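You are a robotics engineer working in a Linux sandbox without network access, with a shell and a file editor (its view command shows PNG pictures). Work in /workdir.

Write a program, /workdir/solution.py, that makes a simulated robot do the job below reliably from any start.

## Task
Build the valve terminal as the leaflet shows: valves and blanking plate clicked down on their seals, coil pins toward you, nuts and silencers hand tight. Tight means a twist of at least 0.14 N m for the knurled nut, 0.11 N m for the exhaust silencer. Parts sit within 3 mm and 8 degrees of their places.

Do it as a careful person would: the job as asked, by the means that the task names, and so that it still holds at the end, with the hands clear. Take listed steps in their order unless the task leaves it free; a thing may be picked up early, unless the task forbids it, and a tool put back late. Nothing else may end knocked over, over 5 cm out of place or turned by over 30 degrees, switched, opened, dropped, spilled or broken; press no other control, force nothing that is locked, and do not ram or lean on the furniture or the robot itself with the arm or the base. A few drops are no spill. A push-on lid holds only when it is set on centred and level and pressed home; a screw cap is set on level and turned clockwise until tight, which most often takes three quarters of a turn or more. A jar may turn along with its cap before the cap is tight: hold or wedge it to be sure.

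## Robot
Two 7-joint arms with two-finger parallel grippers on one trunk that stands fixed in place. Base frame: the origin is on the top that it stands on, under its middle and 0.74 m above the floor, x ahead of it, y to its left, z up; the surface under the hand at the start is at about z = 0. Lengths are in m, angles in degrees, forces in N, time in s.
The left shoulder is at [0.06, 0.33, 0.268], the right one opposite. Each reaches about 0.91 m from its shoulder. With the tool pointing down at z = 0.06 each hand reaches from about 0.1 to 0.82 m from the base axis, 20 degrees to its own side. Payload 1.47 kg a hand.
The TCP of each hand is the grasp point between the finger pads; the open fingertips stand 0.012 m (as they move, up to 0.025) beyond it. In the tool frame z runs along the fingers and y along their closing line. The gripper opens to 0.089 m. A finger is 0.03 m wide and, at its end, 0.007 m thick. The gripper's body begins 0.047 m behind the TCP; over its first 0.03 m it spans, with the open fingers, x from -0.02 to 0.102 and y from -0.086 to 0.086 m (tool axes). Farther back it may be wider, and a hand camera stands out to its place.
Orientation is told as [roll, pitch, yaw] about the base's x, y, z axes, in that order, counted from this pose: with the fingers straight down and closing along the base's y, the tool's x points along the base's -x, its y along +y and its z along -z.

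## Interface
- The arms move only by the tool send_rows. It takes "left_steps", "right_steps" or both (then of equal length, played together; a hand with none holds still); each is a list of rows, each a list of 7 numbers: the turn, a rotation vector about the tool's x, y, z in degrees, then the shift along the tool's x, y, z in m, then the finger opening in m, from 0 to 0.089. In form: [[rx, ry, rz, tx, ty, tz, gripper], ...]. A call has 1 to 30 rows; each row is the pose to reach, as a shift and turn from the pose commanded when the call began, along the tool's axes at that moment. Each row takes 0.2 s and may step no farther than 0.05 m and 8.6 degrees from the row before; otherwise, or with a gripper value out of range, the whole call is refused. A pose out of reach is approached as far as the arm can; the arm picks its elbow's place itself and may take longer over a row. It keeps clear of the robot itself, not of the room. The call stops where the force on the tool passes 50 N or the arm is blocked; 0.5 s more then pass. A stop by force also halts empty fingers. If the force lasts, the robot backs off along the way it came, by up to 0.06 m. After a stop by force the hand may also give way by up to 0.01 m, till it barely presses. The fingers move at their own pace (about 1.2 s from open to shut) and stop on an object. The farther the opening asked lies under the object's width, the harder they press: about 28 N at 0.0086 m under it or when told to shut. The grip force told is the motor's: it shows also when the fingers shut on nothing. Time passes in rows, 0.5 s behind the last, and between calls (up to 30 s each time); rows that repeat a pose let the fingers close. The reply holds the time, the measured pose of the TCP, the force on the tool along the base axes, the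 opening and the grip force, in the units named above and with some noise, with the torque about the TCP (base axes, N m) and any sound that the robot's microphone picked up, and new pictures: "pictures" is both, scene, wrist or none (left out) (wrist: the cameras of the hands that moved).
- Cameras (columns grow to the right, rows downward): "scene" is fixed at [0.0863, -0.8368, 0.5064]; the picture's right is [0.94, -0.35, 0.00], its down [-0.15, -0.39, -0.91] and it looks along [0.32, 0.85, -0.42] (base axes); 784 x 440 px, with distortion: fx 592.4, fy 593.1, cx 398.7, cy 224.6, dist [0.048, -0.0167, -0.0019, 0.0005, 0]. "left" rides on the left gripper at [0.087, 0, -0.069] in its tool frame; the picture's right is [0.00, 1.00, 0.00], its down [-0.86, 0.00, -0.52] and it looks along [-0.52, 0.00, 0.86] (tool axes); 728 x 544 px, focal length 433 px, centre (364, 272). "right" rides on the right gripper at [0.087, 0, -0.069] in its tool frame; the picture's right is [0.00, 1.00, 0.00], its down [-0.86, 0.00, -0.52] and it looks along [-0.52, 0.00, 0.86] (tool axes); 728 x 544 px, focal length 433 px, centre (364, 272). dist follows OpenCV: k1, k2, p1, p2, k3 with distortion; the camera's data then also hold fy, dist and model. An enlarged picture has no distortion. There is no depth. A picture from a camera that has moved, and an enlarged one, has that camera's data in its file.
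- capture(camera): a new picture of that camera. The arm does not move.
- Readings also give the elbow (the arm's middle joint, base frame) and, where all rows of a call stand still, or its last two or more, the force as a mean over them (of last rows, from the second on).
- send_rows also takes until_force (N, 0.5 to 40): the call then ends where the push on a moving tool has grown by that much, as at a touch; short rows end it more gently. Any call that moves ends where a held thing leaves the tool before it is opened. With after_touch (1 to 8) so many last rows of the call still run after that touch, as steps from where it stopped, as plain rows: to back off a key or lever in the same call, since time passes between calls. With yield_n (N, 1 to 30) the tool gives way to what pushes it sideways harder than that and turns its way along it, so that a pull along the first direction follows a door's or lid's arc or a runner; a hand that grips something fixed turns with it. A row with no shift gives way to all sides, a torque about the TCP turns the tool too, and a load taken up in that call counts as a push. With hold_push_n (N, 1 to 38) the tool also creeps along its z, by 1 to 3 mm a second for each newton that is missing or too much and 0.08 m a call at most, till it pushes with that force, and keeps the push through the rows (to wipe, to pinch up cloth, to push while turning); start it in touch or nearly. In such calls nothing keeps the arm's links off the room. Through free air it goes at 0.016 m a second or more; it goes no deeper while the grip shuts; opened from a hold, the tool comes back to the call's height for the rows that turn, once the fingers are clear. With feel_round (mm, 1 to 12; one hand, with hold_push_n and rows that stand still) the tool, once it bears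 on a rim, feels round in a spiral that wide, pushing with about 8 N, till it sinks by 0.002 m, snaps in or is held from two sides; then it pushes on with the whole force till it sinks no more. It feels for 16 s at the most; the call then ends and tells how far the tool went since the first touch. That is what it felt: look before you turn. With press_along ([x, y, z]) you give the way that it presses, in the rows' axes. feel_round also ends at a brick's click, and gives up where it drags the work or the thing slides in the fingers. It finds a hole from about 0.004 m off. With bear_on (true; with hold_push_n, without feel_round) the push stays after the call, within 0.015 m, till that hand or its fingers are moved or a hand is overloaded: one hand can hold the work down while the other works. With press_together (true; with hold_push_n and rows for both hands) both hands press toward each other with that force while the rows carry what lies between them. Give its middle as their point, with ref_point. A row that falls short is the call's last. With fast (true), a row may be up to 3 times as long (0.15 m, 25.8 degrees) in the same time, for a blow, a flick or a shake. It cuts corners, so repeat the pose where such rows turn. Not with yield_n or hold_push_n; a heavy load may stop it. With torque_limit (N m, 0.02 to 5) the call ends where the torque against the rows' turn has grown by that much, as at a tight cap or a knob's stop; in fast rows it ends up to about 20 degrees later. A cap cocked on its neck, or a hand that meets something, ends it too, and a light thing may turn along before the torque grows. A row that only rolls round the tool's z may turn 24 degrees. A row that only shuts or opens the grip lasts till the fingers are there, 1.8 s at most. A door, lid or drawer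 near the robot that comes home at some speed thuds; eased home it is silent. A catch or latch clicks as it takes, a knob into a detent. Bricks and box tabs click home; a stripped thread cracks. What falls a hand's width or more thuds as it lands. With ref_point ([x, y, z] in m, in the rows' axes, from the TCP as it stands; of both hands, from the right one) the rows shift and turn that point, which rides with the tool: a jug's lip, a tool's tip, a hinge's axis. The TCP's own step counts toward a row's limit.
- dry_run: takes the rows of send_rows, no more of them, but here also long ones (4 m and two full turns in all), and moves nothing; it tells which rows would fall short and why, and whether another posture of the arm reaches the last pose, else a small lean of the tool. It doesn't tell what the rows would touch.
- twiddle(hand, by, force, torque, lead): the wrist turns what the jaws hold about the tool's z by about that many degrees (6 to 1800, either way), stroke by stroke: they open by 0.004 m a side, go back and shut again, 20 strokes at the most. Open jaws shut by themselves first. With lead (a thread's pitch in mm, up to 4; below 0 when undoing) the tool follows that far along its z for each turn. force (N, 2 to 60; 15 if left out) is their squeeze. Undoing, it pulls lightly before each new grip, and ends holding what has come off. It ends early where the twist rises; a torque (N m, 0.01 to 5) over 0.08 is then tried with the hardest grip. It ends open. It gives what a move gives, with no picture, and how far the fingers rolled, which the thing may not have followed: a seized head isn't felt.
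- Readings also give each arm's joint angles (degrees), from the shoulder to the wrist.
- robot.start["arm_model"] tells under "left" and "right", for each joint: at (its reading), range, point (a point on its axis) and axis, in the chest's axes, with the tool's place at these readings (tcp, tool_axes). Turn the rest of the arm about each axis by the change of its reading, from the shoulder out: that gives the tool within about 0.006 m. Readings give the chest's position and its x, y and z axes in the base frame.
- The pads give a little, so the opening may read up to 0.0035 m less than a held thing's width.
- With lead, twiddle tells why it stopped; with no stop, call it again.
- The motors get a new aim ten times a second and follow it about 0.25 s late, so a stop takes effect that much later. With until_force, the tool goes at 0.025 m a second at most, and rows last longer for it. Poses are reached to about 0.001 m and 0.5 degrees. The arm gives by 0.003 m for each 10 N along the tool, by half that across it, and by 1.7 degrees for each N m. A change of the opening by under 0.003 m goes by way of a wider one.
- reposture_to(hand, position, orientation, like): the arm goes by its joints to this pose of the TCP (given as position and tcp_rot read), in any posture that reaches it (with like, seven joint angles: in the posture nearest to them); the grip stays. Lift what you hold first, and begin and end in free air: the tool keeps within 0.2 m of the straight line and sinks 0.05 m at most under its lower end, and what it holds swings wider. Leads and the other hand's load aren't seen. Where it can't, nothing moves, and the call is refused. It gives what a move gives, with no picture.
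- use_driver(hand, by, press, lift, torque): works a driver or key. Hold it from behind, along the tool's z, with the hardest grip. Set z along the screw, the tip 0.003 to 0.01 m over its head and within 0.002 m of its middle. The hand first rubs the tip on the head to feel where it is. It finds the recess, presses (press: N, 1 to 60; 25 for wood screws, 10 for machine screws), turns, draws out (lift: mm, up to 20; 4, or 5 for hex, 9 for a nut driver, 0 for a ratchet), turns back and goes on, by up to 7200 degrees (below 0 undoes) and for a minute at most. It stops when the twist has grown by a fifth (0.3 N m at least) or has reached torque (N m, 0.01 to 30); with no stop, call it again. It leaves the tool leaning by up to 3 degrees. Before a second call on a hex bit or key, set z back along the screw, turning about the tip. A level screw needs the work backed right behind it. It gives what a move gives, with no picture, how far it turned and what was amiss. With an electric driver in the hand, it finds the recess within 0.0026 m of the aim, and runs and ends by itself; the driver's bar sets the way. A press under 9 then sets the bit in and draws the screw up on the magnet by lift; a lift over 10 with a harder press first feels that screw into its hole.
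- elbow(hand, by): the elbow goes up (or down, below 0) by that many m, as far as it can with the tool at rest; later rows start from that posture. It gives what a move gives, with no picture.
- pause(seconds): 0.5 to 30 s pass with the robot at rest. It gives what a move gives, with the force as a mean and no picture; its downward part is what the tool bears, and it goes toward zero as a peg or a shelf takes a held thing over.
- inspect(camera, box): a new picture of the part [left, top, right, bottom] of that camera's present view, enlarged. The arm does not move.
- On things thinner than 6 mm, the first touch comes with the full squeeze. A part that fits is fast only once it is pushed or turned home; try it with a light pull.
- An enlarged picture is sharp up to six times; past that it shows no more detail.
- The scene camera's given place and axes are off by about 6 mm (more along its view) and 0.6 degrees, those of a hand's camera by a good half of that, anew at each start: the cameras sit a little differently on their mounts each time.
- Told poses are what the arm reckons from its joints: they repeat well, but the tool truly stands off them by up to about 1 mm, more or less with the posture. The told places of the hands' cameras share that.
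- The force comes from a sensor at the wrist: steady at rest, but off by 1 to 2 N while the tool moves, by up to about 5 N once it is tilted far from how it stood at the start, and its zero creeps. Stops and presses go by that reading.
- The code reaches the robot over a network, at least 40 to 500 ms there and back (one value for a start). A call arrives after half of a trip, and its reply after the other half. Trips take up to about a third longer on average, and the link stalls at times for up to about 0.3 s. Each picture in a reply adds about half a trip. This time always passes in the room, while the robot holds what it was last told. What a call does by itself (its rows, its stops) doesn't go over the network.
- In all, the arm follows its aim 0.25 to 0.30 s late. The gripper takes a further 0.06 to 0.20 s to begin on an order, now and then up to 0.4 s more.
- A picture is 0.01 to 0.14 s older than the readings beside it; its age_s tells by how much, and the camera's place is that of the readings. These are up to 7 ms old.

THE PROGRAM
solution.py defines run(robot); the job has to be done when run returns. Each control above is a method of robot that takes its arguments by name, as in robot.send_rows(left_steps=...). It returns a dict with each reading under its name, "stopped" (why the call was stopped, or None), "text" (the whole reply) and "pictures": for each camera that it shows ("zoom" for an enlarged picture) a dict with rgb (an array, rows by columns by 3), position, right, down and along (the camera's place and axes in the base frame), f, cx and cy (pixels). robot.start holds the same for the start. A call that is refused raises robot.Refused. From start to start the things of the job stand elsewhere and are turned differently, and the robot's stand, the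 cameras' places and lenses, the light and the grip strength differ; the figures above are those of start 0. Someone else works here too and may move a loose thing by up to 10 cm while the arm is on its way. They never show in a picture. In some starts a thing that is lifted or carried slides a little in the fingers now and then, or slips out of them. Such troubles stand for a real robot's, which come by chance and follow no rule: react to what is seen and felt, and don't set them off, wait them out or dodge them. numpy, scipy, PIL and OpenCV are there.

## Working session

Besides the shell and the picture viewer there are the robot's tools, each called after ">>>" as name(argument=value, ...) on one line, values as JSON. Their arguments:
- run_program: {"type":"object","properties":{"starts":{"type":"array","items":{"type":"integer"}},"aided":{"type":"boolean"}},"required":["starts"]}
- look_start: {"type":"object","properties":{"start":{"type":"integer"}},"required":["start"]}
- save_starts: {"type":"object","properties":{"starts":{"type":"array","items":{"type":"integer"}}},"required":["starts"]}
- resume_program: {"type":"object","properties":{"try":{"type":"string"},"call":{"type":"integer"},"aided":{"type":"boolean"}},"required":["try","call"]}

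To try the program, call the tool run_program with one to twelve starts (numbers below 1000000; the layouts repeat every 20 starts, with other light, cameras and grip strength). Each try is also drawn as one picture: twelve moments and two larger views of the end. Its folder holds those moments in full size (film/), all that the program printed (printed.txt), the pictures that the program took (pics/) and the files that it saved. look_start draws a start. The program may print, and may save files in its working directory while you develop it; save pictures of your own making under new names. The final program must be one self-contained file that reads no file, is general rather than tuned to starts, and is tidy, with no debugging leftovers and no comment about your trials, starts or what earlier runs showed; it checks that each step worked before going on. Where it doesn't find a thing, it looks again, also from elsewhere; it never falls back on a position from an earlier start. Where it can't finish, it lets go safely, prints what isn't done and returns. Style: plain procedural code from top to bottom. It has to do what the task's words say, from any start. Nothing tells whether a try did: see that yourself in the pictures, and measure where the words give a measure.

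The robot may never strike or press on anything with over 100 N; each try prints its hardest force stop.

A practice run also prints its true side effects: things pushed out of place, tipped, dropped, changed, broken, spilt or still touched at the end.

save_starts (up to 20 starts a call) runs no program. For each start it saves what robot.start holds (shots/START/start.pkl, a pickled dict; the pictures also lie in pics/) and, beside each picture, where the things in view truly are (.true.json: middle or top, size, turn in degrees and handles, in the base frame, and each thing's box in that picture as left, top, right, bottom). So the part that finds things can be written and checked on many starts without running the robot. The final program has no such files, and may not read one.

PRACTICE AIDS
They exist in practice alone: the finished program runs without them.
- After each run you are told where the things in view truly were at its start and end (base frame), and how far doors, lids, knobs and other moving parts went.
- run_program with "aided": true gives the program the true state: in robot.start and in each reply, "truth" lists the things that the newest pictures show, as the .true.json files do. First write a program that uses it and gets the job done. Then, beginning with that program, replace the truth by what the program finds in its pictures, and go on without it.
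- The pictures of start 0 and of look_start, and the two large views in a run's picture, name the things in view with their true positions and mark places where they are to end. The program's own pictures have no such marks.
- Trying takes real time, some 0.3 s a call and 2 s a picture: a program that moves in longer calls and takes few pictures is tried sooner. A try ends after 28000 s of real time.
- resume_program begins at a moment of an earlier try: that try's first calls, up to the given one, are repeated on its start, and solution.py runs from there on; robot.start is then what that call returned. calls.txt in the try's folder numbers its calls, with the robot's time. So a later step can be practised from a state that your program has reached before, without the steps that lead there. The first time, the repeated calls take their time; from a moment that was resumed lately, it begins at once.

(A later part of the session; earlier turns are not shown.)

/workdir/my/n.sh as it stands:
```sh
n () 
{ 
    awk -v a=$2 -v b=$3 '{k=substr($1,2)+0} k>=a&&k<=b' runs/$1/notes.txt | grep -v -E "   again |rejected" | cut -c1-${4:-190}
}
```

>>> run_program(starts=[39,74,78,51,36,61,66,55])

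```text
start 39: the program ran to its end; ended at 1854 s after 893 calls; force stops 0; side effects: none; picture: runs/027_start39/film.png
truly, at the start (base frame, m): seal plate middle [0.287, 0.019, 0.012], turned -93.0 degrees; solenoid coil middle [0.25, -0.342, 0.014], turned -128.0 degrees; seal plate middle [0.284, -0.043, 0.012], turned -93.0 degrees; solenoid coil middle [0.207, -0.084, 0.014], turned 69.0 degrees; seal plate middle [0.282, -0.105, 0.012], turned -93.0 degrees; seal plate middle [0.279, -0.167, 0.012], turned -93.0 degrees; solenoid coil middle [0.346, -0.25, 0.014], turned 76.0 degrees; seal plate middle [0.276, -0.229, 0.012], turned -93.0 degrees; solenoid coil middle [0.174, -0.151, 0.014], turned 35.0 degrees; switching valve middle [0.215, 0.074, 0.033], turned -178.0 degrees; knurled nut middle [0.209, 0.004, 0.006], turned -57.0 degrees; switching valve middle [0.111, 0.209, 0.033], turned -119.0 degrees; knurled nut middle [0.547, 0.205, 0.006], turned 52.0 degrees; blanking plate middle [0.28, 0.158, 0.009], turned 54.0 degrees; switching valve middle [0.446, 0.103, 0.033], turned 68.0 degrees; knurled nut middle [0.581, -0.32, 0.006], turned -112.0 degrees
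truly, at the end (base frame, m): seal plate middle [0.39, -0.007, 0.032], turned -90.0 degrees; solenoid coil middle [0.397, -0.152, 0.078], turned -90.0 degrees; seal plate middle [0.39, -0.044, 0.032], turned -90.0 degrees; solenoid coil middle [0.397, -0.008, 0.078], turned -97.0 degrees; solenoid coil middle [0.397, -0.045, 0.078], turned -93.0 degrees; seal plate middle [0.39, -0.152, 0.032], turned -90.0 degrees; solenoid coil middle [0.396, -0.116, 0.078], turned -91.0 degrees; switching valve middle [0.391, -0.008, 0.068], turned -92.0 degrees; knurled nut middle [0.4, -0.008, 0.097], turned -81.0 degrees; switching valve middle [0.39, -0.044, 0.068], turned -92.0 degrees; knurled nut middle [0.399, -0.044, 0.097], turned -2.0 degrees; blanking plate middle [0.39, -0.08, 0.044], turned 90.0 degrees; switching valve middle [0.39, -0.116, 0.068], turned -92.0 degrees; knurled nut middle [0.399, -0.116, 0.097], turned -26.0 degrees; switching valve middle [0.391, -0.152, 0.068], turned -92.0 degrees; knurled nut middle [0.4, -0.152, 0.097], turned 121.0 degrees
The terminal is built.

start 74: the program ran to its end; ended at 1524 s after 710 calls; force stops 0; side effects: none; picture: runs/027_start74/film.png
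truly, at the start (base frame, m): seal plate middle [0.24, 0.275, 0.012], turned -93.0 degrees; solenoid coil middle [0.305, -0.266, 0.014], turned 62.0 degrees; seal plate middle [0.237, 0.213, 0.012], turned -93.0 degrees; solenoid coil middle [0.333, -0.115, 0.014], turned 156.0 degrees; seal plate middle [0.234, 0.151, 0.012], turned -93.0 degrees; seal plate middle [0.231, 0.089, 0.012], turned -93.0 degrees; solenoid coil middle [0.271, -0.068, 0.014], turned -73.0 degrees; seal plate middle [0.228, 0.027, 0.012], turned -93.0 degrees; solenoid coil middle [0.399, -0.021, 0.014], turned -142.0 degrees; switching valve middle [0.182, 0.351, 0.033], turned 133.0 degrees; knurled nut middle [0.448, 0.402, 0.006], turned -162.0 degrees; switching valve middle [0.38, 0.377, 0.033], turned 35.0 degrees; knurled nut middle [0.296, 0.365, 0.006], turned -9.0 degrees; blanking plate middle [0.165, 0.242, 0.009], turned 139.0 degrees; switching valve middle [0.411, 0.303, 0.033], turned 105.0 degrees; switching valve middle [0.299, 0.434, 0.033], turned -106.0 degrees
truly, at the end (base frame, m): seal plate middle [0.34, 0.048, 0.032], turned -90.0 degrees; solenoid coil middle [0.347, 0.048, 0.078], turned -92.0 degrees; seal plate middle [0.34, 0.192, 0.032], turned -90.0 degrees; solenoid coil middle [0.346, 0.084, 0.078], turned -92.0 degrees; solenoid coil middle [0.347, 0.155, 0.078], turned -91.0 degrees; solenoid coil middle [0.346, 0.192, 0.078], turned -94.0 degrees; switching valve middle [0.34, 0.192, 0.068], turned -92.0 degrees; knurled nut middle [0.35, 0.156, 0.097], turned 136.0 degrees; switching valve middle [0.34, 0.156, 0.068], turned -92.0 degrees; knurled nut middle [0.349, 0.192, 0.097], turned -66.0 degrees; blanking plate middle [0.34, 0.12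, 0.044], turned -90.0 degrees; switching valve middle [0.34, 0.084, 0.068], turned -92.0 degrees; knurled nut middle [0.349, 0.048, 0.097], turned -134.0 degrees; switching valve middle [0.34, 0.048, 0.068], turned -92.0 degrees; knurled nut middle [0.349, 0.084, 0.097], turned 11.0 degrees; exhaust silencer middle [0.34, -0.002, 0.046], turned -126.0 degrees
The terminal is built.

start 78: the program ran to its end; ended at 1269 s after 663 calls; force stops 0; side effects: none; picture: runs/027_start78/film.png
truly, at the start (base frame, m): seal plate middle [0.284, 0.074, 0.012], turned -88.0 degrees; solenoid coil middle [0.173, -0.131, 0.014], turned 80.0 degrees; seal plate middle [0.286, 0.012, 0.012], turned -88.0 degrees; solenoid coil middle [0.337, -0.404, 0.014], turned -37.0 degrees; seal plate middle [0.289, -0.05, 0.012], turned -88.0 degrees; seal plate middle [0.291, -0.112, 0.012], turned -88.0 degrees; solenoid coil middle [0.563, -0.404, 0.014], turned -9.0 degrees; seal plate middle [0.294, -0.174, 0.012], turned -88.0 degrees; solenoid coil middle [0.375, -0.281, 0.014], turned -117.0 degrees; switching valve middle [0.306, 0.171, 0.033], turned -41.0 degrees; knurled nut middle [0.229, -0.022, 0.006], turned -48.0 degrees; switching valve middle [0.422, 0.135, 0.033], turned -35.0 degrees; knurled nut middle [0.552, 0.152, 0.006], turned 40.0 degrees; blanking plate middle [0.386, 0.29, 0.009], turned -162.0 degrees; switching valve middle [0.518, 0.239, 0.033], turned -119.0 degrees; knurled nut middle [0.349, -0.184, 0.006], turned 103.0 degrees
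truly, at the end (base frame, m): seal plate middle [0.39, -0.152, 0.032], turned -90.0 degrees; solenoid coil middle [0.396, -0.008, 0.078], turned -91.0 degrees; solenoid coil middle [0.396, -0.116, 0.078], turned -92.0 degrees; solenoid coil middle [0.396, -0.151, 0.078], turned -91.0 degrees; solenoid coil middle [0.397, -0.044, 0.078], turned -92.0 degrees; switching valve middle [0.39, -0.008, 0.068], turned -92.0 degrees; knurled nut middle [0.399, -0.044, 0.097], turned -77.0 degrees; switching valve middle [0.39, -0.044, 0.068], turned -92.0 degrees; knurled nut middle [0.399, -0.152, 0.097], turned -24.0 degrees; blanking plate middle [0.39, -0.08, 0.044], turned 90.0 degrees; switching valve middle [0.39, -0.116, 0.068], turned -92.0 degrees; knurled nut middle [0.399, -0.116, 0.097], turned 107.0 degrees; switching valve middle [0.39, -0.152, 0.068], turned -92.0 degrees; knurled nut middle [0.399, -0.008, 0.097], turned 52.0 degrees; exhaust silencer middle [0.39, 0.042, 0.046], turned -84.0 degrees; exhaust silencer middle [0.39, -0.202, 0.046], turned -97.0 degrees
The terminal is built.

start 51: the program ran to its end; ended at 1483 s after 662 calls; force stops 0; side effects: none; picture: runs/027_start51/film.png
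truly, at the start (base frame, m): seal plate middle [0.275, 0.216, 0.012], turned -90.0 degrees; solenoid coil middle [0.342, -0.161, 0.014], turned -173.0 degrees; seal plate middle [0.274, 0.154, 0.012], turned -90.0 degrees; solenoid coil middle [0.463, -0.009, 0.014], turned 134.0 degrees; seal plate middle [0.274, 0.092, 0.012], turned -90.0 degrees; seal plate middle [0.274, 0.03, 0.012], turned -90.0 degrees; solenoid coil middle [0.204, -0.069, 0.014], turned 148.0 degrees; seal plate middle [0.273, -0.032, 0.012], turned -90.0 degrees; solenoid coil middle [0.529, -0.22, 0.014], turned 43.0 degrees; switching valve middle [0.166, 0.352, 0.033], turned 141.0 degrees; knurled nut middle [0.183, 0.091, 0.006], turned -1.0 degrees; switching valve middle [0.483, 0.212, 0.033], turned 73.0 degrees; knurled nut middle [0.328, 0.158, 0.006], turned 67.0 degrees; blanking plate middle [0.471, 0.121, 0.009], turned 171.0 degrees; switching valve middle [0.172, 0.147, 0.033], turned 88.0 degrees; knurled nut middle [0.254, -0.101, 0.006], turned 114.0 degrees
truly, at the end (base frame, m): seal plate middle [0.39, 0.192, 0.032], turned -90.0 degrees; solenoid coil middle [0.396, 0.084, 0.078], turned -91.0 degrees; seal plate middle [0.39, 0.156, 0.032], turned -90.0 degrees; solenoid coil middle [0.397, 0.191, 0.078], turned -90.0 degrees; seal plate middle [0.39, 0.12, 0.032], turned -90.0 degrees; seal plate middle [0.39, 0.084, 0.032], turned -90.0 degrees; solenoid coil middle [0.396, 0.155, 0.079], turned -91.0 degrees; seal plate middle [0.39, 0.048, 0.032], turned -90.0 degrees; solenoid coil middle [0.396, 0.048, 0.078], turned -90.0 degrees; switching valve middle [0.391, 0.192, 0.068], turned -92.0 degrees; knurled nut middle [0.399, 0.084, 0.097], turned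 16.0 degrees; switching valve middle [0.39, 0.155, 0.068], turned -92.0 degrees; knurled nut middle [0.4, 0.192, 0.097], turned 41.0 degrees; blanking plate middle [0.39, 0.12, 0.044], turned 90.0 degrees; switching valve middle [0.39, 0.084, 0.068], turned -92.0 degrees; knurled nut middle [0.399, 0.048, 0.097], turned 124.0 degrees
The terminal is built.

start 36: the program ran to its end; ended at 1504 s after 718 calls; force stops 0; side effects: none; picture: runs/027_start36/film.png
truly, at the start (base frame, m): seal plate middle [0.272, 0.029, 0.012], turned -93.0 degrees; seal plate middle [0.268, -0.032, 0.012], turned -93.0 degrees; solenoid coil middle [0.334, -0.433, 0.014], turned -140.0 degrees; seal plate middle [0.264, -0.094, 0.012], turned -93.0 degrees; seal plate middle [0.261, -0.156, 0.012], turned -93.0 degrees; solenoid coil middle [0.335, -0.111, 0.014], turned -177.0 degrees; seal plate middle [0.257, -0.218, 0.012], turned -93.0 degrees; solenoid coil middle [0.376, -0.348, 0.014], turned 142.0 degrees; switching valve middle [0.144, 0.051, 0.033], turned -12.0 degrees; knurled nut middle [0.393, -0.274, 0.006], turned 47.0 degrees; switching valve middle [0.508, 0.229, 0.033], turned -107.0 degrees; knurled nut middle [0.505, -0.17, 0.006], turned -174.0 degrees; blanking plate middle [0.407, 0.148, 0.009], turned -138.0 degrees; switching valve middle [0.312, 0.115, 0.033], turned 170.0 degrees; switching valve middle [0.298, 0.307, 0.033], turned -159.0 degrees; knurled nut middle [0.435, 0.083, 0.006], turned 88.0 degrees
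truly, at the end (base frame, m): seal plate middle [0.39, -0.008, 0.032], turned -91.0 degrees; solenoid coil middle [0.396, -0.044, 0.078], turned -95.0 degrees; solenoid coil middle [0.396, -0.152, 0.078], turned -92.0 degrees; solenoid coil middle [0.396, -0.007, 0.078], turned -91.0 degrees; seal plate middle [0.39, -0.152, 0.032], turned -90.0 degrees; solenoid coil middle [0.396, -0.117, 0.078], turned -92.0 degrees; switching valve middle [0.39, -0.008, 0.068], turned -92.0 degrees; knurled nut middle [0.399, -0.116, 0.097], turned 51.0 degrees; switching valve middle [0.39, -0.044, 0.068], turned -92.0 degrees; knurled nut middle [0.399, -0.044, 0.097], turned -164.0 degrees; blanking plate middle [0.39, -0.08, 0.044], turned -90.0 degrees; switching valve middle [0.39, -0.116, 0.068], turned -92.0 degrees; knurled nut middle [0.399, -0.152, 0.097], turned -114.0 degrees; switching valve middle [0.39, -0.152, 0.068], turned -92.0 degrees; knurled nut middle [0.399, -0.008, 0.097], turned -155.0 degrees; exhaust silencer middle [0.39, 0.042, 0.046], turned 121.0 degrees
The terminal is built.

start 61: the program ran to its end; ended at 1418 s after 686 calls; force stops 0; side effects: none; picture: runs/027_start61/film.png
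truly, at the start (base frame, m): seal plate middle [0.2, 0.204, 0.012], turned -88.0 degrees; solenoid coil middle [0.237, -0.178, 0.014], turned -34.0 degrees; seal plate middle [0.202, 0.142, 0.012], turned -88.0 degrees; solenoid coil middle [0.23, -0.304, 0.014], turned 168.0 degrees; seal plate middle [0.204, 0.08, 0.012], turned -88.0 degrees; seal plate middle [0.206, 0.018, 0.012], turned -88.0 degrees; solenoid coil middle [0.575, -0.201, 0.014], turned -71.0 degrees; seal plate middle [0.207, -0.044, 0.012], turned -88.0 degrees; solenoid coil middle [0.276, -0.111, 0.014], turned 138.0 degrees; switching valve middle [0.265, 0.052, 0.033], turned -9.0 degrees; knurled nut middle [0.411, -0.081, 0.006], turned -63.0 degrees; switching valve middle [0.423, 0.152, 0.033], turned -163.0 degrees; knurled nut middle [0.145, -0.008, 0.006], turned 1.0 degrees; blanking plate middle [0.452, 0.373, 0.009], turned -58.0 degrees; switching valve middle [0.415, 0.3, 0.033], turned -117.0 degrees; knurled nut middle [0.52, -0.213, 0.006], turned 56.0 degrees
truly, at the end (base frame, m): seal plate middle [0.34, -0.002, 0.032], turned -90.0 degrees; solenoid coil middle [0.346, 0.105, 0.078], turned -92.0 degrees; solenoid coil middle [0.346, -0.002, 0.078], turned -95.0 degrees; seal plate middle [0.34, 0.106, 0.032], turned -90.0 degrees; solenoid coil middle [0.347, 0.034, 0.078], turned -91.0 degrees; solenoid coil middle [0.346, 0.141, 0.078], turned -92.0 degrees; switching valve middle [0.34, 0.142, 0.068], turned -92.0 degrees; knurled nut middle [0.349, 0.142, 0.097], turned -66.0 degrees; switching valve middle [0.34, 0.106, 0.068], turned -92.0 degrees; knurled nut middle [0.349, 0.106, 0.097], turned 35.0 degrees; blanking plate middle [0.34, 0.07, 0.044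], turned -90.0 degrees; switching valve middle [0.341, 0.034, 0.068], turned -92.0 degrees; knurled nut middle [0.349, -0.002, 0.097], turned 73.0 degrees; switching valve middle [0.34, -0.002, 0.068], turned -92.0 degrees; knurled nut middle [0.35, 0.034, 0.097], turned 84.0 degrees; exhaust silencer middle [0.34, 0.192, 0.046], turned -162.0 degrees
The terminal is built.

start 66: the program ran to its end; ended at 4374 s after 1878 calls; force stops 0; side effects: none; picture: runs/027_start66/film.png
truly, at the start (base frame, m): seal plate middle [0.28, 0.138, 0.012], turned -87.0 degrees; solenoid coil middle [0.345, -0.176, 0.014], turned 172.0 degrees; seal plate middle [0.283, 0.076, 0.012], turned -87.0 degrees; solenoid coil middle [0.352, -0.293, 0.014], turned -68.0 degrees; seal plate middle [0.287, 0.015, 0.012], turned -87.0 degrees; seal plate middle [0.29, -0.047, 0.012], turned -87.0 degrees; solenoid coil middle [0.275, -0.237, 0.014], turned 103.0 degrees; seal plate middle [0.294, -0.109, 0.012], turned -87.0 degrees; solenoid coil middle [0.474, -0.123, 0.014], turned 39.0 degrees; switching valve middle [0.381, 0.146, 0.033], turned -44.0 degrees; knurled nut middle [0.357, 0.09, 0.006], turned 178.0 degrees; switching valve middle [0.235, 0.26, 0.033], turned 6.0 degrees; knurled nut middle [0.509, -0.253, 0.006], turned -96.0 degrees; blanking plate middle [0.562, 0.197, 0.009], turned -26.0 degrees; switching valve middle [0.455, 0.148, 0.033], turned -144.0 degrees; knurled nut middle [0.496, -0.048, 0.006], turned 36.0 degrees
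truly, at the end (base frame, m): seal plate middle [0.391, -0.152, 0.032], turned -89.0 degrees; solenoid coil middle [0.395, -0.043, 0.079], turned -93.0 degrees; seal plate middle [0.39, -0.115, 0.032], turned -89.0 degrees; solenoid coil middle [0.396, -0.153, 0.078], turned -89.0 degrees; seal plate middle [0.39, -0.008, 0.032], turned -90.0 degrees; seal plate middle [0.39, -0.044, 0.032], turned -90.0 degrees; solenoid coil middle [0.42, -0.092, 0.068], turned -89.0 degrees; seal plate middle [0.39, -0.08, 0.032], turned -90.0 degrees; solenoid coil middle [0.396, -0.008, 0.078], turned -92.0 degrees; switching valve middle [0.39, -0.008, 0.068], turned -92.0 degrees; knurled nut middle [0.398, -0.043, 0.098], turned 168.0 degrees; switching valve middle [0.389, -0.043, 0.068], turned -92.0 degrees; blanking plate middle [0.39, -0.08, 0.044], turned -90.0 degrees; switching valve middle [0.411, -0.101, 0.066], turned -91.0 degrees; knurled nut middle [0.399, -0.008, 0.097], turned 50.0 degrees; switching valve middle [0.39, -0.152, 0.068], turned -90.0 degrees
Not done: grey nut, grey nut, brown silencer, brown silencer

start 55: the program ran to its end; ended at 1633 s after 756 calls; force stops 0; side effects: none; picture: runs/027_start55/film.png
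truly, at the start (base frame, m): seal plate middle [0.221, 0.042, 0.012], turned -94.0 degrees; solenoid coil middle [0.325, -0.438, 0.014], turned -18.0 degrees; seal plate middle [0.217, -0.02, 0.012], turned -94.0 degrees; solenoid coil middle [0.144, -0.28, 0.014], turned -50.0 degrees; seal plate middle [0.212, -0.081, 0.012], turned -94.0 degrees; seal plate middle [0.207, -0.143, 0.012], turned -94.0 degrees; solenoid coil middle [0.189, -0.363, 0.014], turned 134.0 degrees; seal plate middle [0.203, -0.205, 0.012], turned -94.0 degrees; solenoid coil middle [0.422, -0.184, 0.014], turned -14.0 degrees; switching valve middle [0.378, 0.118, 0.033], turned 23.0 degrees; knurled nut middle [0.275, -0.117, 0.006], turned -161.0 degrees; switching valve middle [0.179, 0.218, 0.033], turned 67.0 degrees; knurled nut middle [0.248, 0.135, 0.006], turned -55.0 degrees; blanking plate middle [0.456, 0.263, 0.009], turned -92.0 degrees; switching valve middle [0.139, -0.023, 0.033], turned 178.0 degrees; knurled nut middle [0.406, -0.049, 0.006], turned 166.0 degrees
truly, at the end (base frame, m): seal plate middle [0.34, -0.116, 0.032], turned -90.0 degrees; solenoid coil middle [0.346, -0.153, 0.078], turned -93.0 degrees; seal plate middle [0.34, -0.008, 0.032], turned -90.0 degrees; solenoid coil middle [0.347, -0.044, 0.078], turned -92.0 degrees; seal plate middle [0.34, -0.044, 0.032], turned -90.0 degrees; seal plate middle [0.34, -0.08, 0.032], turned -90.0 degrees; solenoid coil middle [0.347, -0.117, 0.078], turned -92.0 degrees; seal plate middle [0.34, -0.152, 0.032], turned -91.0 degrees; solenoid coil middle [0.347, -0.008, 0.078], turned -92.0 degrees; switching valve middle [0.34, -0.008, 0.068], turned -92.0 degrees; knurled nut middle [0.35, -0.044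, 0.097], turned 172.0 degrees; switching valve middle [0.341, -0.044, 0.068], turned -92.0 degrees; knurled nut middle [0.35, -0.116, 0.097], turned -108.0 degrees; blanking plate middle [0.34, -0.08, 0.044], turned -90.0 degrees; switching valve middle [0.341, -0.116, 0.068], turned -92.0 degrees; knurled nut middle [0.35, -0.008, 0.097], turned -14.0 degrees
The terminal is built.
```

```bash
cd /workdir; python3 my/sum.py 027_start39 027_start74 027_start78 027_start51 027_start36 027_start61 027_start66 027_start55
```

```text
runs/027_start39
  #131 5:blank t205 | lost-nut ex.53/.41 D
  #188 7:valve t302 | P D SLIP#213 ex.54 P D*2
  #310 10:coil t520 | lost-nut ex.52/.40 D
  #390 13:coil t669 | P D
  #491 15:nut t891 | D SLIP#501 ex.53/.56 D P D
  #631 16:nut t1234 | P D
  #714 17:nut t1427 | P D
runs/027_start74
  #105 4:seal t211 | P D
  #138 5:blank t265 | P D
  #177 6:valve t332 | P D
  #426 15:nut t830 | P D
  #605 18:silencer t1272 | P D
runs/027_start78
  #122 5:blank t178 | lost-nut ex.59/.61 D
runs/027_start51
  #151 6:valve t264 | P SLIP#160 ex.54 D
runs/027_start36
  #222 9:valve t377 | D ex.52 D
  #538 17:nut t1058 | D nohold ex.63 D
runs/027_start61
  #213 9:valve t362 | P D
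  #315 13:coil t540 | P D
  #467 16:nut t887 | P D
runs/027_start66
  #169 7:valve t301 | P D
  #276 11:coil t503 | R aside ex.67 D
  #506 16:nut t1028 | D ex.00/.66 D SLIP#701 ex.00/.54 P nohold ex.00/.67 D ex.00/.66 D SLIP#937 ex.00/.67 D ex.00/.67 D ex.00/.66 D nohold ex.00/.59 D nohold ex.00/.65 D ex.00/.54 P*3 nohold ex.00/.65 D ex.00/.61 D ex.00/.66 D ex.00/.66 D ex.00/.55 P nohold ex.00/.66 D ex.00/.28 ex.00/.49 D
runs/027_start55
  #100 3:seal t173 | P D
  #197 7:valve t339 | P*2 D
  #316 11:coil t574 | P D
  #352 12:coil t648 | P D
  #581 17:nut t1204 | P D
  #691 19:silencer t1482 | P D
```

View /workdir/runs/027_start66/film.png

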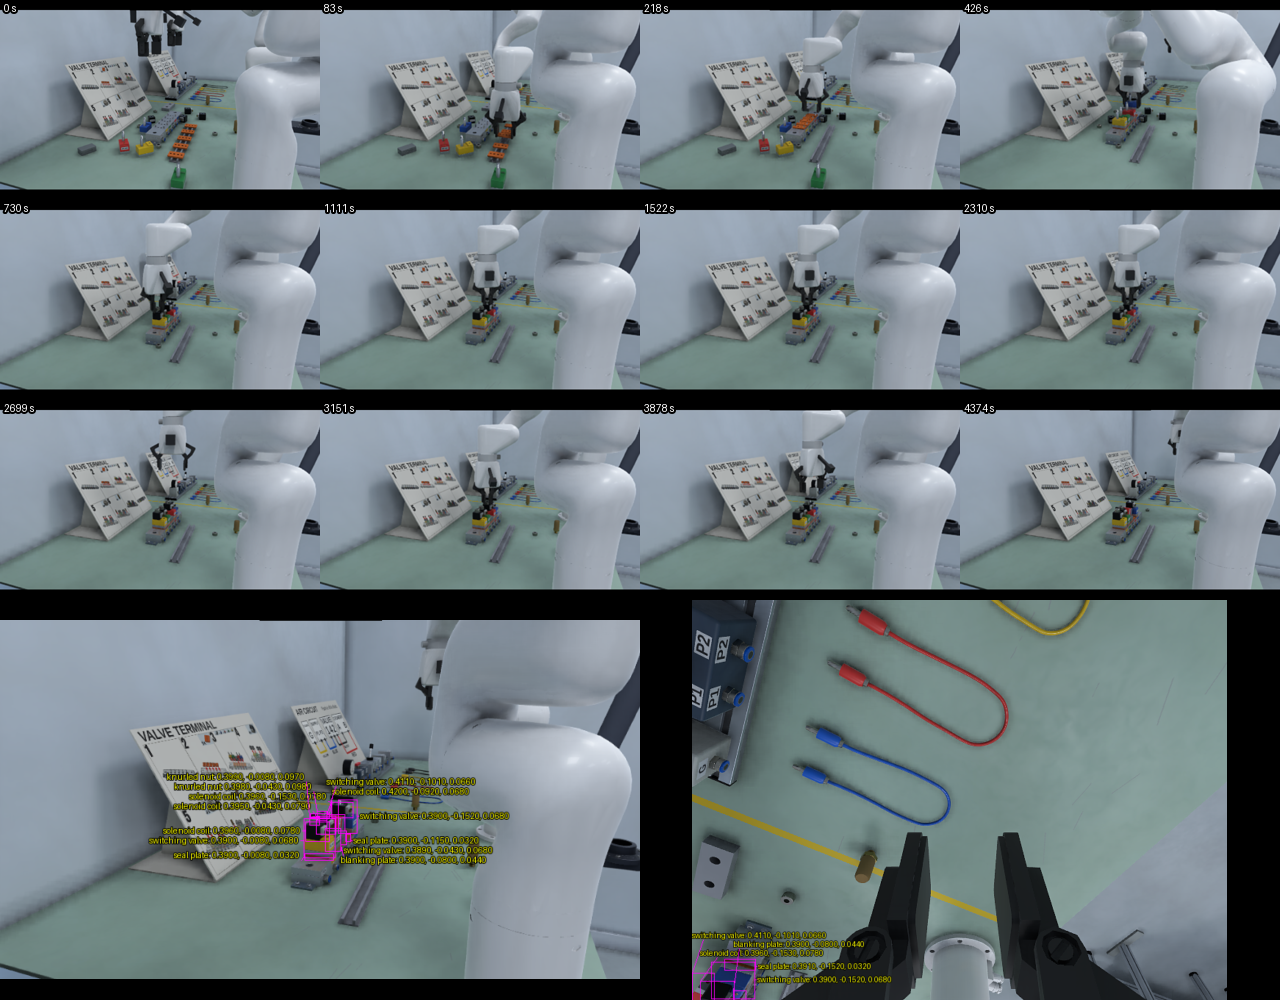

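```bash
cd /workdir; . my/n.sh; n 027_start66 506 720 210 | head -90
```

```text
#506 marks 0.55 [-1.0 -0.27 -0.05]
#506 sits 0.72 1.0 [-0.54 -0.45 0.11] [-0.29 -0.28 -0.00] 
#506 ===== 16 nut grey t 1028.3 real 1498
#507 plan right direct 0.02 w 18.6 <509.8 -253.3 0.0 y-0> <509.8 -253.3 26.7 y-60> <398.8 -115.5 118.0 y-43> <398.8 -115.5 91.3 y17> 0
#509 close look True True [-0.36 0.22 0.00] 0.00 
#512 held 0.97 1.0 change [-0.82 -0.30 -0.01] [0.00 -0.04 -0.00] [0.65]
#516 held 0.92 1.0 change [0.10 -0.05 -0.01] [-0.00 -0.03 -0.00] [0.57 0.51 0.49 0.45 0.46 0.36]
#516 marks 0.80 [0.62 -0.17 0.00]
#516 off [-1.2 0.91 31.0] [-0.12 -0.04 0.09]
#518 held 0.93 1.0 change [-0.03 0.01 -0.01] [-0.00 -0.03 -0.00] [0.57 0.51 0.48 0.43 0.45 0.37]
#518 marks 0.71 [1.2 -0.22 0.02]
#518 off [-0.83 -0.59 14.8] [-0.16 -0.04 0.09]
#520 held 0.91 1.0 change [-0.01 0.00 -0.00] [-0.00 -0.03 -0.00] [0.55 0.50 0.47 0.43 0.45 0.36]
#520 off [0.03 0.94 14.9] [-0.16 -0.09 0.10]
#522 held 0.95 1.0 change [0.03 -0.01 -0.01] [-0.00 -0.02 -0.00] [0.57 0.52 0.49 0.44 0.46 0.37]
#522 off [0.28 -0.16 14.8] [-0.18 -0.10 0.10]
#523 lowered [0.62 -0.81 7.9] [0.60 0.80 -0.60]
#524 first 7.0 [-1.2 0.20 2.6]
#607 suspects [[463.6 -278.7 28.0] [483.6 -326.7 28.0]]
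#613 changes [[399.8 -115.5 100.0] [379.8 -45.5 84.0] [389.8 -41.5 108.0] [403.8 -51.5 28.0] [433.8 -135.5 44.0]]
#619 examined nut [399.8 -115.5 100.0] 0.00 <396.6 -106.8 9.3 y-84 l90> 
#619 askew 0.66 <399.4 -115.9 102.6 y150 l179>
#620 plan right direct 0.20 w 18.6 <399.2 -115.7 91.6 y0 l1> <399.6 -116.2 118.3 y-40 l1> <398.8 -115.5 118.0 y-43> <398.8 -115.5 91.3 y-3> 0
#622 close look True True [0.00 0.09 0.00] 0.00 
#625 held 0.93 1.0 change [-0.26 -0.36 -0.01] [-0.00 -0.04 0.00] [0.57]
#626 lowered [0.84 -1.5 0.40] [0.10 0.90 -0.60]
#627    > stopped in row 4 (right hand): the torque grew by the amount asked; the commanded pose is now the measured one
#627 first -0.50 [-0.20 0.20 -0.50]
#701    > stopped in row 10 (right hand): the held thing left the tool; the commanded pose is now the measured one
#711 suspects [[465.1 -278.8 28.0]]
#717 changes [[399.8 -115.5 100.0] [379.8 -45.5 84.0] [433.8 -133.5 44.0] [385.8 -139.5 52.0] [401.8 -95.5 44.0]]
```

```bash
cd /workdir; awk '$1>=518&&$1<=560' runs/027_start66/trace.txt | sed 's/J \[[^]]*\]//; s/; the commanded pose.*//' | cut -c1-250
```

```text
519 1052.5 right <400.4 -114.6 133.4 y-43> [0.31 0.69 0.03] w 17.9 24.2 F [0.00 0.90 -0.90]  {} []
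521 1054.2 right <400.3 -115.6 133.2 y-43> [0.23 0.25 -0.24] w 17.9 23.8 F [0.00 1.1 -0.80]  {} []
523 1057.4 right <400.3 -115.7 126.1 y-43> [0.23 0.15 7.7] w 17.9 23.7 F [0.60 0.80 -0.60]  {'until_force': 3.5} ["stopped in row 9 (right hand): the force on the tool changed by as much as was asked
524 1063.7 right <400.7 -116.7 125.2 y101> [0.30 0.54 -0.90] w 17.9 24.1 F [-1.2 0.20 2.6]  {'hold_push_n': 3, 'torque_limit': 0.07} []
525 1067.1 right <399.9 -116.8 119.3 y-58> [-0.36 -0.28 -1.2] w 23.8 0.1 F [-0.30 0.60 -1.0]  {'fast': True} []
526 1068.6 right <400.3 -116.6 119.4 y-58> [0.04 -0.08 -1.1] w 18.7 9.4 F [0.70 1.0 -0.50]  {} []
527 1071.5 right <400.4 -116.7 118.8 y122> [0.14 -0.18 -1.1] w 18.7 9.7 F [0.00 0.90 -0.50]  {'fast': True, 'torque_limit': 0.07} []
528 1074.8 right <400.3 -116.0 119.3 y-58> [0.04 0.52 -1.2] w 23.0 0.1 F [0.10 0.80 -0.40]  {'fast': True} []
529 1076.5 right <400.3 -115.9 119.2 y-58> [0.04 0.62 -1.3] w 18.7 10.2 F [-0.20 0.80 -0.50]  {} []
530 1079.3 right <400.6 -116.5 118.6 y122> [0.34 0.02 -1.3] w 18.7 10.3 F [1.1 0.00 -0.60]  {'fast': True, 'torque_limit': 0.07} []
531 1082.6 right <400.3 -116.1 119.0 y-58> [0.04 0.42 -1.5] w 23.0 0.2 F [-0.30 1.0 -0.50]  {'fast': True} []
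532 1084.3 right <400.3 -116.0 119.0 y-58> [0.04 0.52 -1.5] w 18.7 10.2 F [0.30 0.90 -0.50]  {} []
533 1087.1 right <400.5 -116.9 118.3 y122> [0.24 -0.38 -1.6] w 18.7 10.6 F [0.10 0.70 -0.20]  {'fast': True, 'torque_limit': 0.07} []
534 1090.4 right <400.7 -116.8 118.8 y-58> [0.44 -0.28 -1.7] w 23.0 0.1 F [0.00 0.70 -0.50]  {'fast': True} []
535 1092.1 right <400.8 -116.8 118.8 y-58> [0.54 -0.28 -1.7] w 18.7 10.3 F [0.30 0.90 -0.90]  {} []
536 1095.0 right <399.6 -116.8 118.3 y122> [-0.66 -0.28 -1.6] w 18.7 10.4 F [-0.70 0.70 0.00]  {'fast': True, 'torque_limit': 0.07} []
537 1098.3 right <400.0 -116.7 119.0 y-57> [-0.26 -0.18 -1.5] w 23.0 0.1 F [-0.10 0.70 -0.70]  {'fast': True} []
538 1100.0 right <399.9 -116.7 118.8 y-58> [-0.36 -0.18 -1.7] w 18.7 10.3 F [0.00 0.70 -0.60]  {} []
539 1102.8 right <400.2 -116.9 118.2 y122> [-0.06 -0.38 -1.7] w 18.7 10.4 F [0.90 1.4 -0.40]  {'fast': True, 'torque_limit': 0.07} []
540 1106.1 right <399.9 -116.5 119.3 y-58> [-0.36 0.02 -1.2] w 23.0 0.1 F [0.00 0.90 -0.70]  {'fast': True} []
541 1107.8 right <400.0 -116.4 119.1 y-58> [-0.26 0.12 -1.4] w 18.7 10.6 F [-0.10 0.80 -0.90]  {} []
542 1110.8 right <400.0 -116.6 118.4 y122> [-0.26 -0.08 -1.5] w 18.7 10.8 F [0.60 -0.10 -0.60]  {'fast': True, 'torque_limit': 0.07} []
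543 1114.1 right <399.8 -116.5 118.9 y-58> [-0.46 0.02 -1.6] w 23.0 0.1 F [0.10 0.50 -0.50]  {'fast': True} []
544 1115.8 right <399.7 -116.6 119.0 y-58> [-0.56 -0.08 -1.5] w 18.7 10.8 F [0.50 0.80 -0.50]  {} []
545 1118.7 right <400.2 -116.8 118.5 y122> [-0.06 -0.28 -1.4] w 18.7 11.2 F [-0.40 0.80 -0.40]  {'fast': True, 'torque_limit': 0.07} []
546 1122.4 right <400.1 -116.6 119.2 y-58> [-0.16 -0.08 -1.3] w 23.0 0.0 F [-0.10 0.70 -0.30]  {'fast': True} []
547 1124.1 right <400.3 -116.7 119.5 y-58> [0.04 -0.18 -1.0] w 18.7 10.6 F [-0.20 0.90 -0.40]  {} []
548 1127.0 right <399.9 -116.7 118.9 y122> [-0.36 -0.18 -1.00] w 18.7 10.6 F [0.10 1.0 -0.20]  {'fast': True, 'torque_limit': 0.07} []
549 1130.2 right <399.9 -116.3 119.3 y-58> [-0.36 0.22 -1.2] w 23.8 0.0 F [0.00 1.1 -0.30]  {'fast': True} []
550 1131.9 right <399.9 -116.3 119.2 y-58> [-0.36 0.22 -1.3] w 18.7 10.6 F [0.20 0.80 -0.50]  {} []
551 1134.8 right <400.2 -116.6 118.4 y122> [-0.06 -0.08 -1.5] w 18.7 9.9 F [-0.10 0.90 -0.40]  {'fast': True, 'torque_limit': 0.07} []
552 1138.2 right <400.4 -117.1 118.8 y-58> [0.14 -0.58 -1.7] w 23.8 0.0 F [-0.30 0.90 -0.50]  {'fast': True} []
553 1140.1 right <400.3 -117.0 118.9 y-58> [0.04 -0.48 -1.6] w 18.7 10.0 F [0.00 0.90 -0.20]  {} []
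554 1143.0 right <399.9 -116.6 118.2 y122> [-0.36 -0.08 -1.7] w 18.7 10.7 F [-0.30 0.80 -0.40]  {'fast': True, 'torque_limit': 0.07} []
555 1146.2 right <400.0 -116.7 119.6 y-58> [-0.26 -0.18 -0.92] w 23.8 0.1 F [-0.20 1.1 -0.50]  {'fast': True} []
556 1147.7 right <400.0 -116.6 119.6 y-58> [-0.26 -0.08 -0.92] w 18.7 10.5 F [0.40 1.2 -0.30]  {} []
557 1150.6 right <400.1 -116.4 119.1 y122> [-0.16 0.12 -0.80] w 18.7 10.2 F [0.10 1.0 -0.10]  {'fast': True, 'torque_limit': 0.07} []
558 1153.8 right <400.1 -116.7 119.5 y-58> [-0.16 -0.18 -1.0] w 23.0 0.1 F [0.00 0.70 -0.60]  {'fast': True} []
559 1155.5 right <400.1 -116.7 119.5 y-58> [-0.16 -0.18 -1.0] w 18.7 10.6 F [0.40 1.2 -0.60]  {} []
560 1160.0 right <400.1 -116.2 119.1 y122> [-0.16 0.32 -0.80] w 18.7 10.3 F [-0.70 0.70 -0.20]  {'fast': True, 'torque_limit': 0.07} []
```

```bash
cd /workdir; for r in runs/027_* runs/024_*; do echo -n "$r "; grep " twiddle " $r/notes.txt | awk '{printf "%s ", $3}'; grep "'fast': True, 'torque_limit'" $r/trace.txt | awk '{for(i=1;i<=NF;i++) if($i=="w") {s+=$(i+2);n++}} END{print " grip",s/n}'; done; sed -n '540,546p' runs/027_start66/calls.txt | cut -c1-300; awk '$1>=620&&$1<=640||$1>=695&&$1<=705' runs/027_start66/trace.txt | sed 's/J \[[^]]*\]//; s/; the commanded pose.*//' | cut -c1-250
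```

```text
runs/027_start36 10 11 12 10 11 10 11 10 4 4  grip 14.8552
runs/027_start39 10 10 10 11 11 12 4 4  grip 8.11053
runs/027_start51 10 10 10 11 10 4 6  grip 14.4474
runs/027_start55 10 11 10 10 10 11 4 4  grip 9.78214
runs/027_start61 10 10 10 11 10 4 4  grip 10.6964
runs/027_start66 11 14 5 11  grip 9.36838
runs/027_start74 10 10 10 10 4 4  grip 11.8407
runs/027_start78 10 11 12 10 10 10 11 4 4  grip 8.28772
runs/024_start43 10 10 10 10 4 5  grip 9.41455
runs/024_start44 10 10 10 10 4 6  grip 13.8196
runs/024_start47 10 11 10 10 10 4 4  grip 10.0055
runs/024_start48 10 11 10 10 10 4 4  grip 14.5145
runs/024_start50 10 11 12 13 12 11 11 4 5  grip 7.02258
runs/024_start54 10 10 10 11 11 12 4 5  grip 10.0948
runs/024_start56 10 11 10 11 10 11 3 12 4 4  grip 10.7966
runs/024_start58 10 11 0 12 10 11 5 4  grip 8.52034
540 1106.1 s send_rows
541 1107.8 s send_rows
542 1110.8 s send_rows
543 1114.1 s send_rows
544 1115.8 s send_rows
545 1118.7 s send_rows
546 1122.4 s send_rows
621 1321.5 right <401.0 -117.8 187.8 y-40 l2> [0.38 -0.07 -0.48] w 28.9 0.0 F [-0.40 0.50 -0.60]  {'fast': True} []
623 1325.8 right <399.8 -117.3 118.6 y-40 l2> [0.31 -0.38 -0.74] w 28.9 0.1 F [-0.60 0.60 -0.50]  {'until_force': 7} []
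624 1327.7 right <400.1 -117.1 118.9 y-40 l2> [0.61 -0.18 -0.44] w 18.7 25.6 F [-0.30 0.70 -0.50]  {} []
626 1329.3 right <400.1 -117.1 118.9 y-40 l2> [0.61 -0.18 -0.05] w 18.7 25.8 F [0.10 0.90 -0.60]  {'until_force': 3.5} []
627 1330.9 right <400.4 -116.7 118.0 y-55 l2> [1.2 1.0 -0.93] w 17.9 25.3 F [-0.20 0.20 -0.50]  {'hold_push_n': 3, 'torque_limit': 0.07} ['stopped in row 4 (right hand): the torque grew by the amount asked
628 1332.6 right <400.0 -116.6 118.3 y-55 l2> [-0.40 0.10 -11.7] w 17.9 25.2 F [-1.2 -0.30 -0.60]  {'until_force': 5.5} ["stopped in row 4 (right hand): the force on the tool changed by as much as was asked
629 1334.3 right <400.8 -117.2 120.7 y-58> [0.65 -0.39 0.20] w 23.0 0.1 F [-0.50 0.70 -0.60]  {'fast': True} []
630 1335.8 right <400.9 -117.0 120.4 y-58> [0.75 -0.19 -0.10] w 18.3 9.1 F [-0.30 0.50 -0.70]  {} []
631 1339.0 right <400.8 -116.8 119.7 y122> [0.65 0.01 -0.17] w 18.3 8.2 F [-0.40 0.40 -0.60]  {'fast': True, 'torque_limit': 0.07} []
632 1342.3 right <400.7 -116.2 120.5 y-58> [0.55 0.61 0.00] w 23.8 0.1 F [-0.40 1.2 -0.40]  {'fast': True} []
633 1343.8 right <400.4 -116.6 120.1 y-58> [0.25 0.21 -0.40] w 18.3 8.6 F [0.00 0.50 -0.50]  {} []
634 1346.6 right <400.6 -116.7 120.0 y122> [0.45 0.11 0.13] w 18.3 8.1 F [-0.10 0.40 -0.30]  {'fast': True, 'torque_limit': 0.07} []
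635 1349.9 right <400.8 -116.5 120.1 y-58> [0.65 0.31 -0.40] w 24.2 0.1 F [0.10 0.60 -0.60]  {'fast': True} []
636 1351.4 right <400.9 -116.6 120.2 y-58> [0.75 0.21 -0.30] w 18.3 7.8 F [-0.20 0.60 -0.50]  {} []
637 1354.7 right <400.7 -116.7 120.0 y122> [0.55 0.11 0.13] w 17.9 9.6 F [0.40 0.20 -0.90]  {'fast': True, 'torque_limit': 0.07} []
638 1357.9 right <400.4 -116.3 120.4 y-58> [0.25 0.51 -0.10] w 23.8 0.1 F [-0.40 0.90 -0.60]  {'fast': True} []
639 1359.4 right <400.6 -116.5 120.3 y-58> [0.45 0.31 -0.20] w 18.3 8.2 F [-0.30 1.0 -0.80]  {} []
640 1362.7 right <400.9 -116.7 120.0 y122> [0.75 0.11 0.13] w 18.3 8.0 F [-0.60 1.0 -0.40]  {'fast': True, 'torque_limit': 0.07} []
695 1509.5 right <400.7 -116.9 120.0 y-58> [0.55 -0.09 -0.50] w 23.8 0.1 F [-0.50 0.90 -1.0]  {'fast': True} []
696 1511.1 right <400.7 -116.9 121.0 y-58> [0.55 -0.09 0.50] w 17.9 7.6 F [-0.60 0.90 -1.1]  {} []
697 1514.0 right <400.5 -116.5 120.2 y122> [0.35 0.31 0.33] w 17.9 8.2 F [-0.50 0.70 -0.50]  {'fast': True, 'torque_limit': 0.07} []
698 1517.3 right <400.5 -116.9 120.7 y-58> [0.35 -0.09 0.20] w 23.8 0.0 F [-0.30 0.90 -0.80]  {'fast': True} []
699 1518.7 right <400.5 -116.7 121.0 y-58> [0.35 0.11 0.50] w 17.9 7.8 F [-0.20 0.80 -0.70]  {} []
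700 1521.6 right <400.5 -116.8 119.8 y122> [0.35 0.01 -0.07] w 17.9 7.6 F [-0.60 0.80 -1.1]  {'fast': True, 'torque_limit': 0.07} []
701 1524.5 right <401.4 -116.4 131.0 y122> [1.3 0.41 -0.87] w 12.1 0.1 F [-0.50 1.1 -0.70]  {'until_force': 5.5} ['stopped in row 10 (right hand): the held thing left the tool
702 1526.0 right <401.3 -116.4 130.9 y122> [-0.10 0.00 -0.10] w 25.4 0.1 F [-0.40 0.70 -0.90]  {} []
703 1527.7 right <401.3 -116.4 130.9 y122> [-0.10 0.00 -0.10] w 28.5 0.1 F [-0.60 0.70 -0.90]  {} []
704 1529.2 right <400.9 -116.5 151.2 y122> [-0.42 0.03 0.20] w 28.5 0.1 F [-0.40 0.70 -1.2]  {} []
705 1530.7 right <400.0 -116.9 196.0 y122> [-1.1 -0.07 0.00] w 28.5 0.1 F [-0.50 0.80 -1.2]  {} []
```

```bash
cd /workdir; . my/n.sh; n 027_start66 720 2000 170 | grep -E "twiddle|heard|first|UPSIDE|no hold|askew|plan|felt" | cut -c1-170| head -80
```

```text
#723 askew 0.54 <398.3 -115.3 101.6 y-45 l173>
#724 plan right put down 19.0 w 18.6 <397.0 -115.9 90.7 y0 l7> <400.3 -114.3 118.6 y-160 l7> <364.9 -329.5 28.2 y-180> <364.9 -329.5 0.0 y-20> 0
#730 no hold 18.3
#751 askew 0.67 <397.5 -115.2 104.4 y0 l178>
#752 plan right direct 0.20 w 18.6 <397.7 -114.9 93.4 y0 l2> <397.2 -115.5 120.1 y-40 l2> <398.8 -115.5 118.0 y-43> <398.8 -115.5 91.3 y-3> 0
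#759 first 0.97 [-0.80 -0.20 -0.70]
#855 askew 0.66 <398.3 -115.6 102.9 y-75 l178>
#856 plan right direct 0.21 w 18.6 <398.3 -115.3 91.9 y0 l2> <398.1 -116.0 118.6 y-40 l2> <398.8 -115.5 118.0 y-43> <398.8 -115.5 91.3 y-3> 0
#863 first 0.62 [0.90 0.10 0.10]
#959 askew 0.67 <397.3 -115.9 103.3 y90 l177>
#960 plan right direct 0.46 w 18.6 <397.6 -115.4 92.3 y0 l3> <397.0 -116.6 118.9 y-40 l3> <398.8 -115.5 118.0 y-43> <398.8 -115.5 91.3 y-3> 0
#967 first 0.44 [-0.20 0.10 -0.20]
#1063 askew 0.67 <397.2 -116.6 103.7 y45 l177>
#1064 plan right direct 0.66 w 18.6 <397.4 -116.1 92.8 y0 l3> <396.9 -117.4 119.4 y-120 l3> <398.8 -115.5 118.0 y-43> <398.8 -115.5 91.3 y77> 0
#1071 first 0.84 [-1.5 -0.90 0.70]
#1167 askew 0.66 <397.5 -119.1 104.1 y-75 l175>
#1168 plan right direct 0.85 w 18.6 <397.8 -118.2 93.2 y0 l5> <397.2 -120.4 119.8 y-100 l5> <398.8 -115.5 118.0 y-43> <398.8 -115.5 91.3 y57> 0
#1174 no hold 18.3
#1195 askew 0.59 <396.1 -119.9 104.4 y165 l179>
#1196 plan right direct 3.4 w 18.6 <396.3 -120.1 93.4 y-0 l1> <395.8 -119.7 120.1 y-120 l1> <398.8 -115.5 118.0 y-43> <398.8 -115.5 91.3 y77> 0
#1202 no hold 18.7
#1223 askew 0.65 <396.5 -117.2 107.0 y-60 l177>
#1224 plan right direct 3.0 w 18.6 <396.9 -116.7 96.0 y0 l3> <395.9 -117.8 122.6 y-40 l3> <398.8 -115.5 118.0 y-43> <398.8 -115.5 91.3 y-3> 0
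#1230    > heard: pop
#1237 first 6.1 [-0.90 -0.90 -1.5]
#1258    > heard: snap
#1332 askew 0.54 <399.3 -115.2 101.1 y135 l167>
#1333 plan right put down 19.7 w 18.6 <401.5 -116.4 90.4 y-1 l13> <401.4 -115.5 118.4 y160 l3> <370.8 -329.5 27.4 y180 l15> <364.9 -329.5 0.0 y20> 0
#1336 plan right put down 18.6 w 18.6 <395.6 -113.8 90.4 y7 l13> <396.1 -114.1 116.9 y167 l2> <366.6 -329.5 28.7 y180> <365.2 -329.5 2.2 y19 l15> 0
#1339 plan right put down 21.7 w 18.6 <396.0 -114.3 90.4 y17 l13> <396.5 -114.5 116.9 y177 l2> <366.6 -329.5 28.7 y180> <365.2 -329.5 2.2 y19 l15> 0
#1345 no hold 18.7
#1366 askew 0.65 <398.4 -114.4 104.0 y-105 l179>
#1367 plan right direct 0.12 w 18.6 <398.5 -114.4 93.0 y-0> <398.3 -114.4 119.7 y-60> <398.8 -115.5 118.0 y-43> <398.8 -115.5 91.3 y17> 0
#1374 first 1.8 [-0.90 -1.3 0.40]
#1470 askew 0.61 <399.1 -115.4 102.2 y-90 l176>
#1471 plan right direct 0.55 w 18.6 <399.8 -115.8 91.2 y-0 l4> <398.1 -114.8 117.8 y-40 l4> <398.8 -115.5 118.0 y-43> <398.8 -115.5 91.3 y-3> 0
#1478 first 0.43 [-0.10 -2.0 1.2]
#1574 askew 0.66 <398.2 -115.7 103.1 y-135 l178>
#1575 plan right direct 0.20 w 18.6 <398.3 -115.5 92.1 y0 l2> <398.0 -116.1 118.8 y-40 l2> <398.8 -115.5 118.0 y-43> <398.8 -115.5 91.3 y-3> 0
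#1582 first 0.24 [-0.70 -2.2 1.9]
#1678 askew 0.66 <398.8 -116.2 102.7 y-75 l178>
#1679 plan right direct 0.21 w 18.6 <398.7 -116.0 91.7 y-0 l2> <398.9 -116.6 118.4 y-40 l2> <398.8 -115.5 118.0 y-43> <398.8 -115.5 91.3 y-3> 0
#1686 first -0.51 [0.80 -1.0 -0.50]
#1782 askew 0.55 <399.1 -115.7 101.6 y-180 l172>
#1783 plan right put down 22.1 w 18.6 <399.2 -114.1 90.7 y0 l8> <405.7 -112.5 119.6 y-140 l8> <373.7 -406.4 28.2 y168> <364.9 -404.5 0.0 y-52> 0
#1789 no hold 18.3
#1810 askew 0.66 <399.8 -117.5 104.1 y105 l177>
#1811 plan right direct 0.43 w 18.6 <399.5 -116.9 93.1 y-0 l3> <400.1 -118.2 119.8 y-60 l3> <398.8 -115.5 118.0 y-43> <398.8 -115.5 91.3 y17> 0
#1817    > heard: pop
#1844 askew 0.28 <407.8 -68.1 70.4 y-88 l96>
#1850 askew 0.49 <389.3 -129.4 64.8 y-90 l60>
#1851 plan right direct 0.04 w 18.6 <192.8 -76.8 0.0 y-0> <192.8 -76.8 26.7 y-20> <398.8 -115.5 118.0 y-43> <398.8 -115.5 91.3 y-23> 0
#1866 first -12.0 [-2.8 -3.5 3.1]
#1867 UPSIDE DOWN <364.9 -329.5 0.0 y-160>
```

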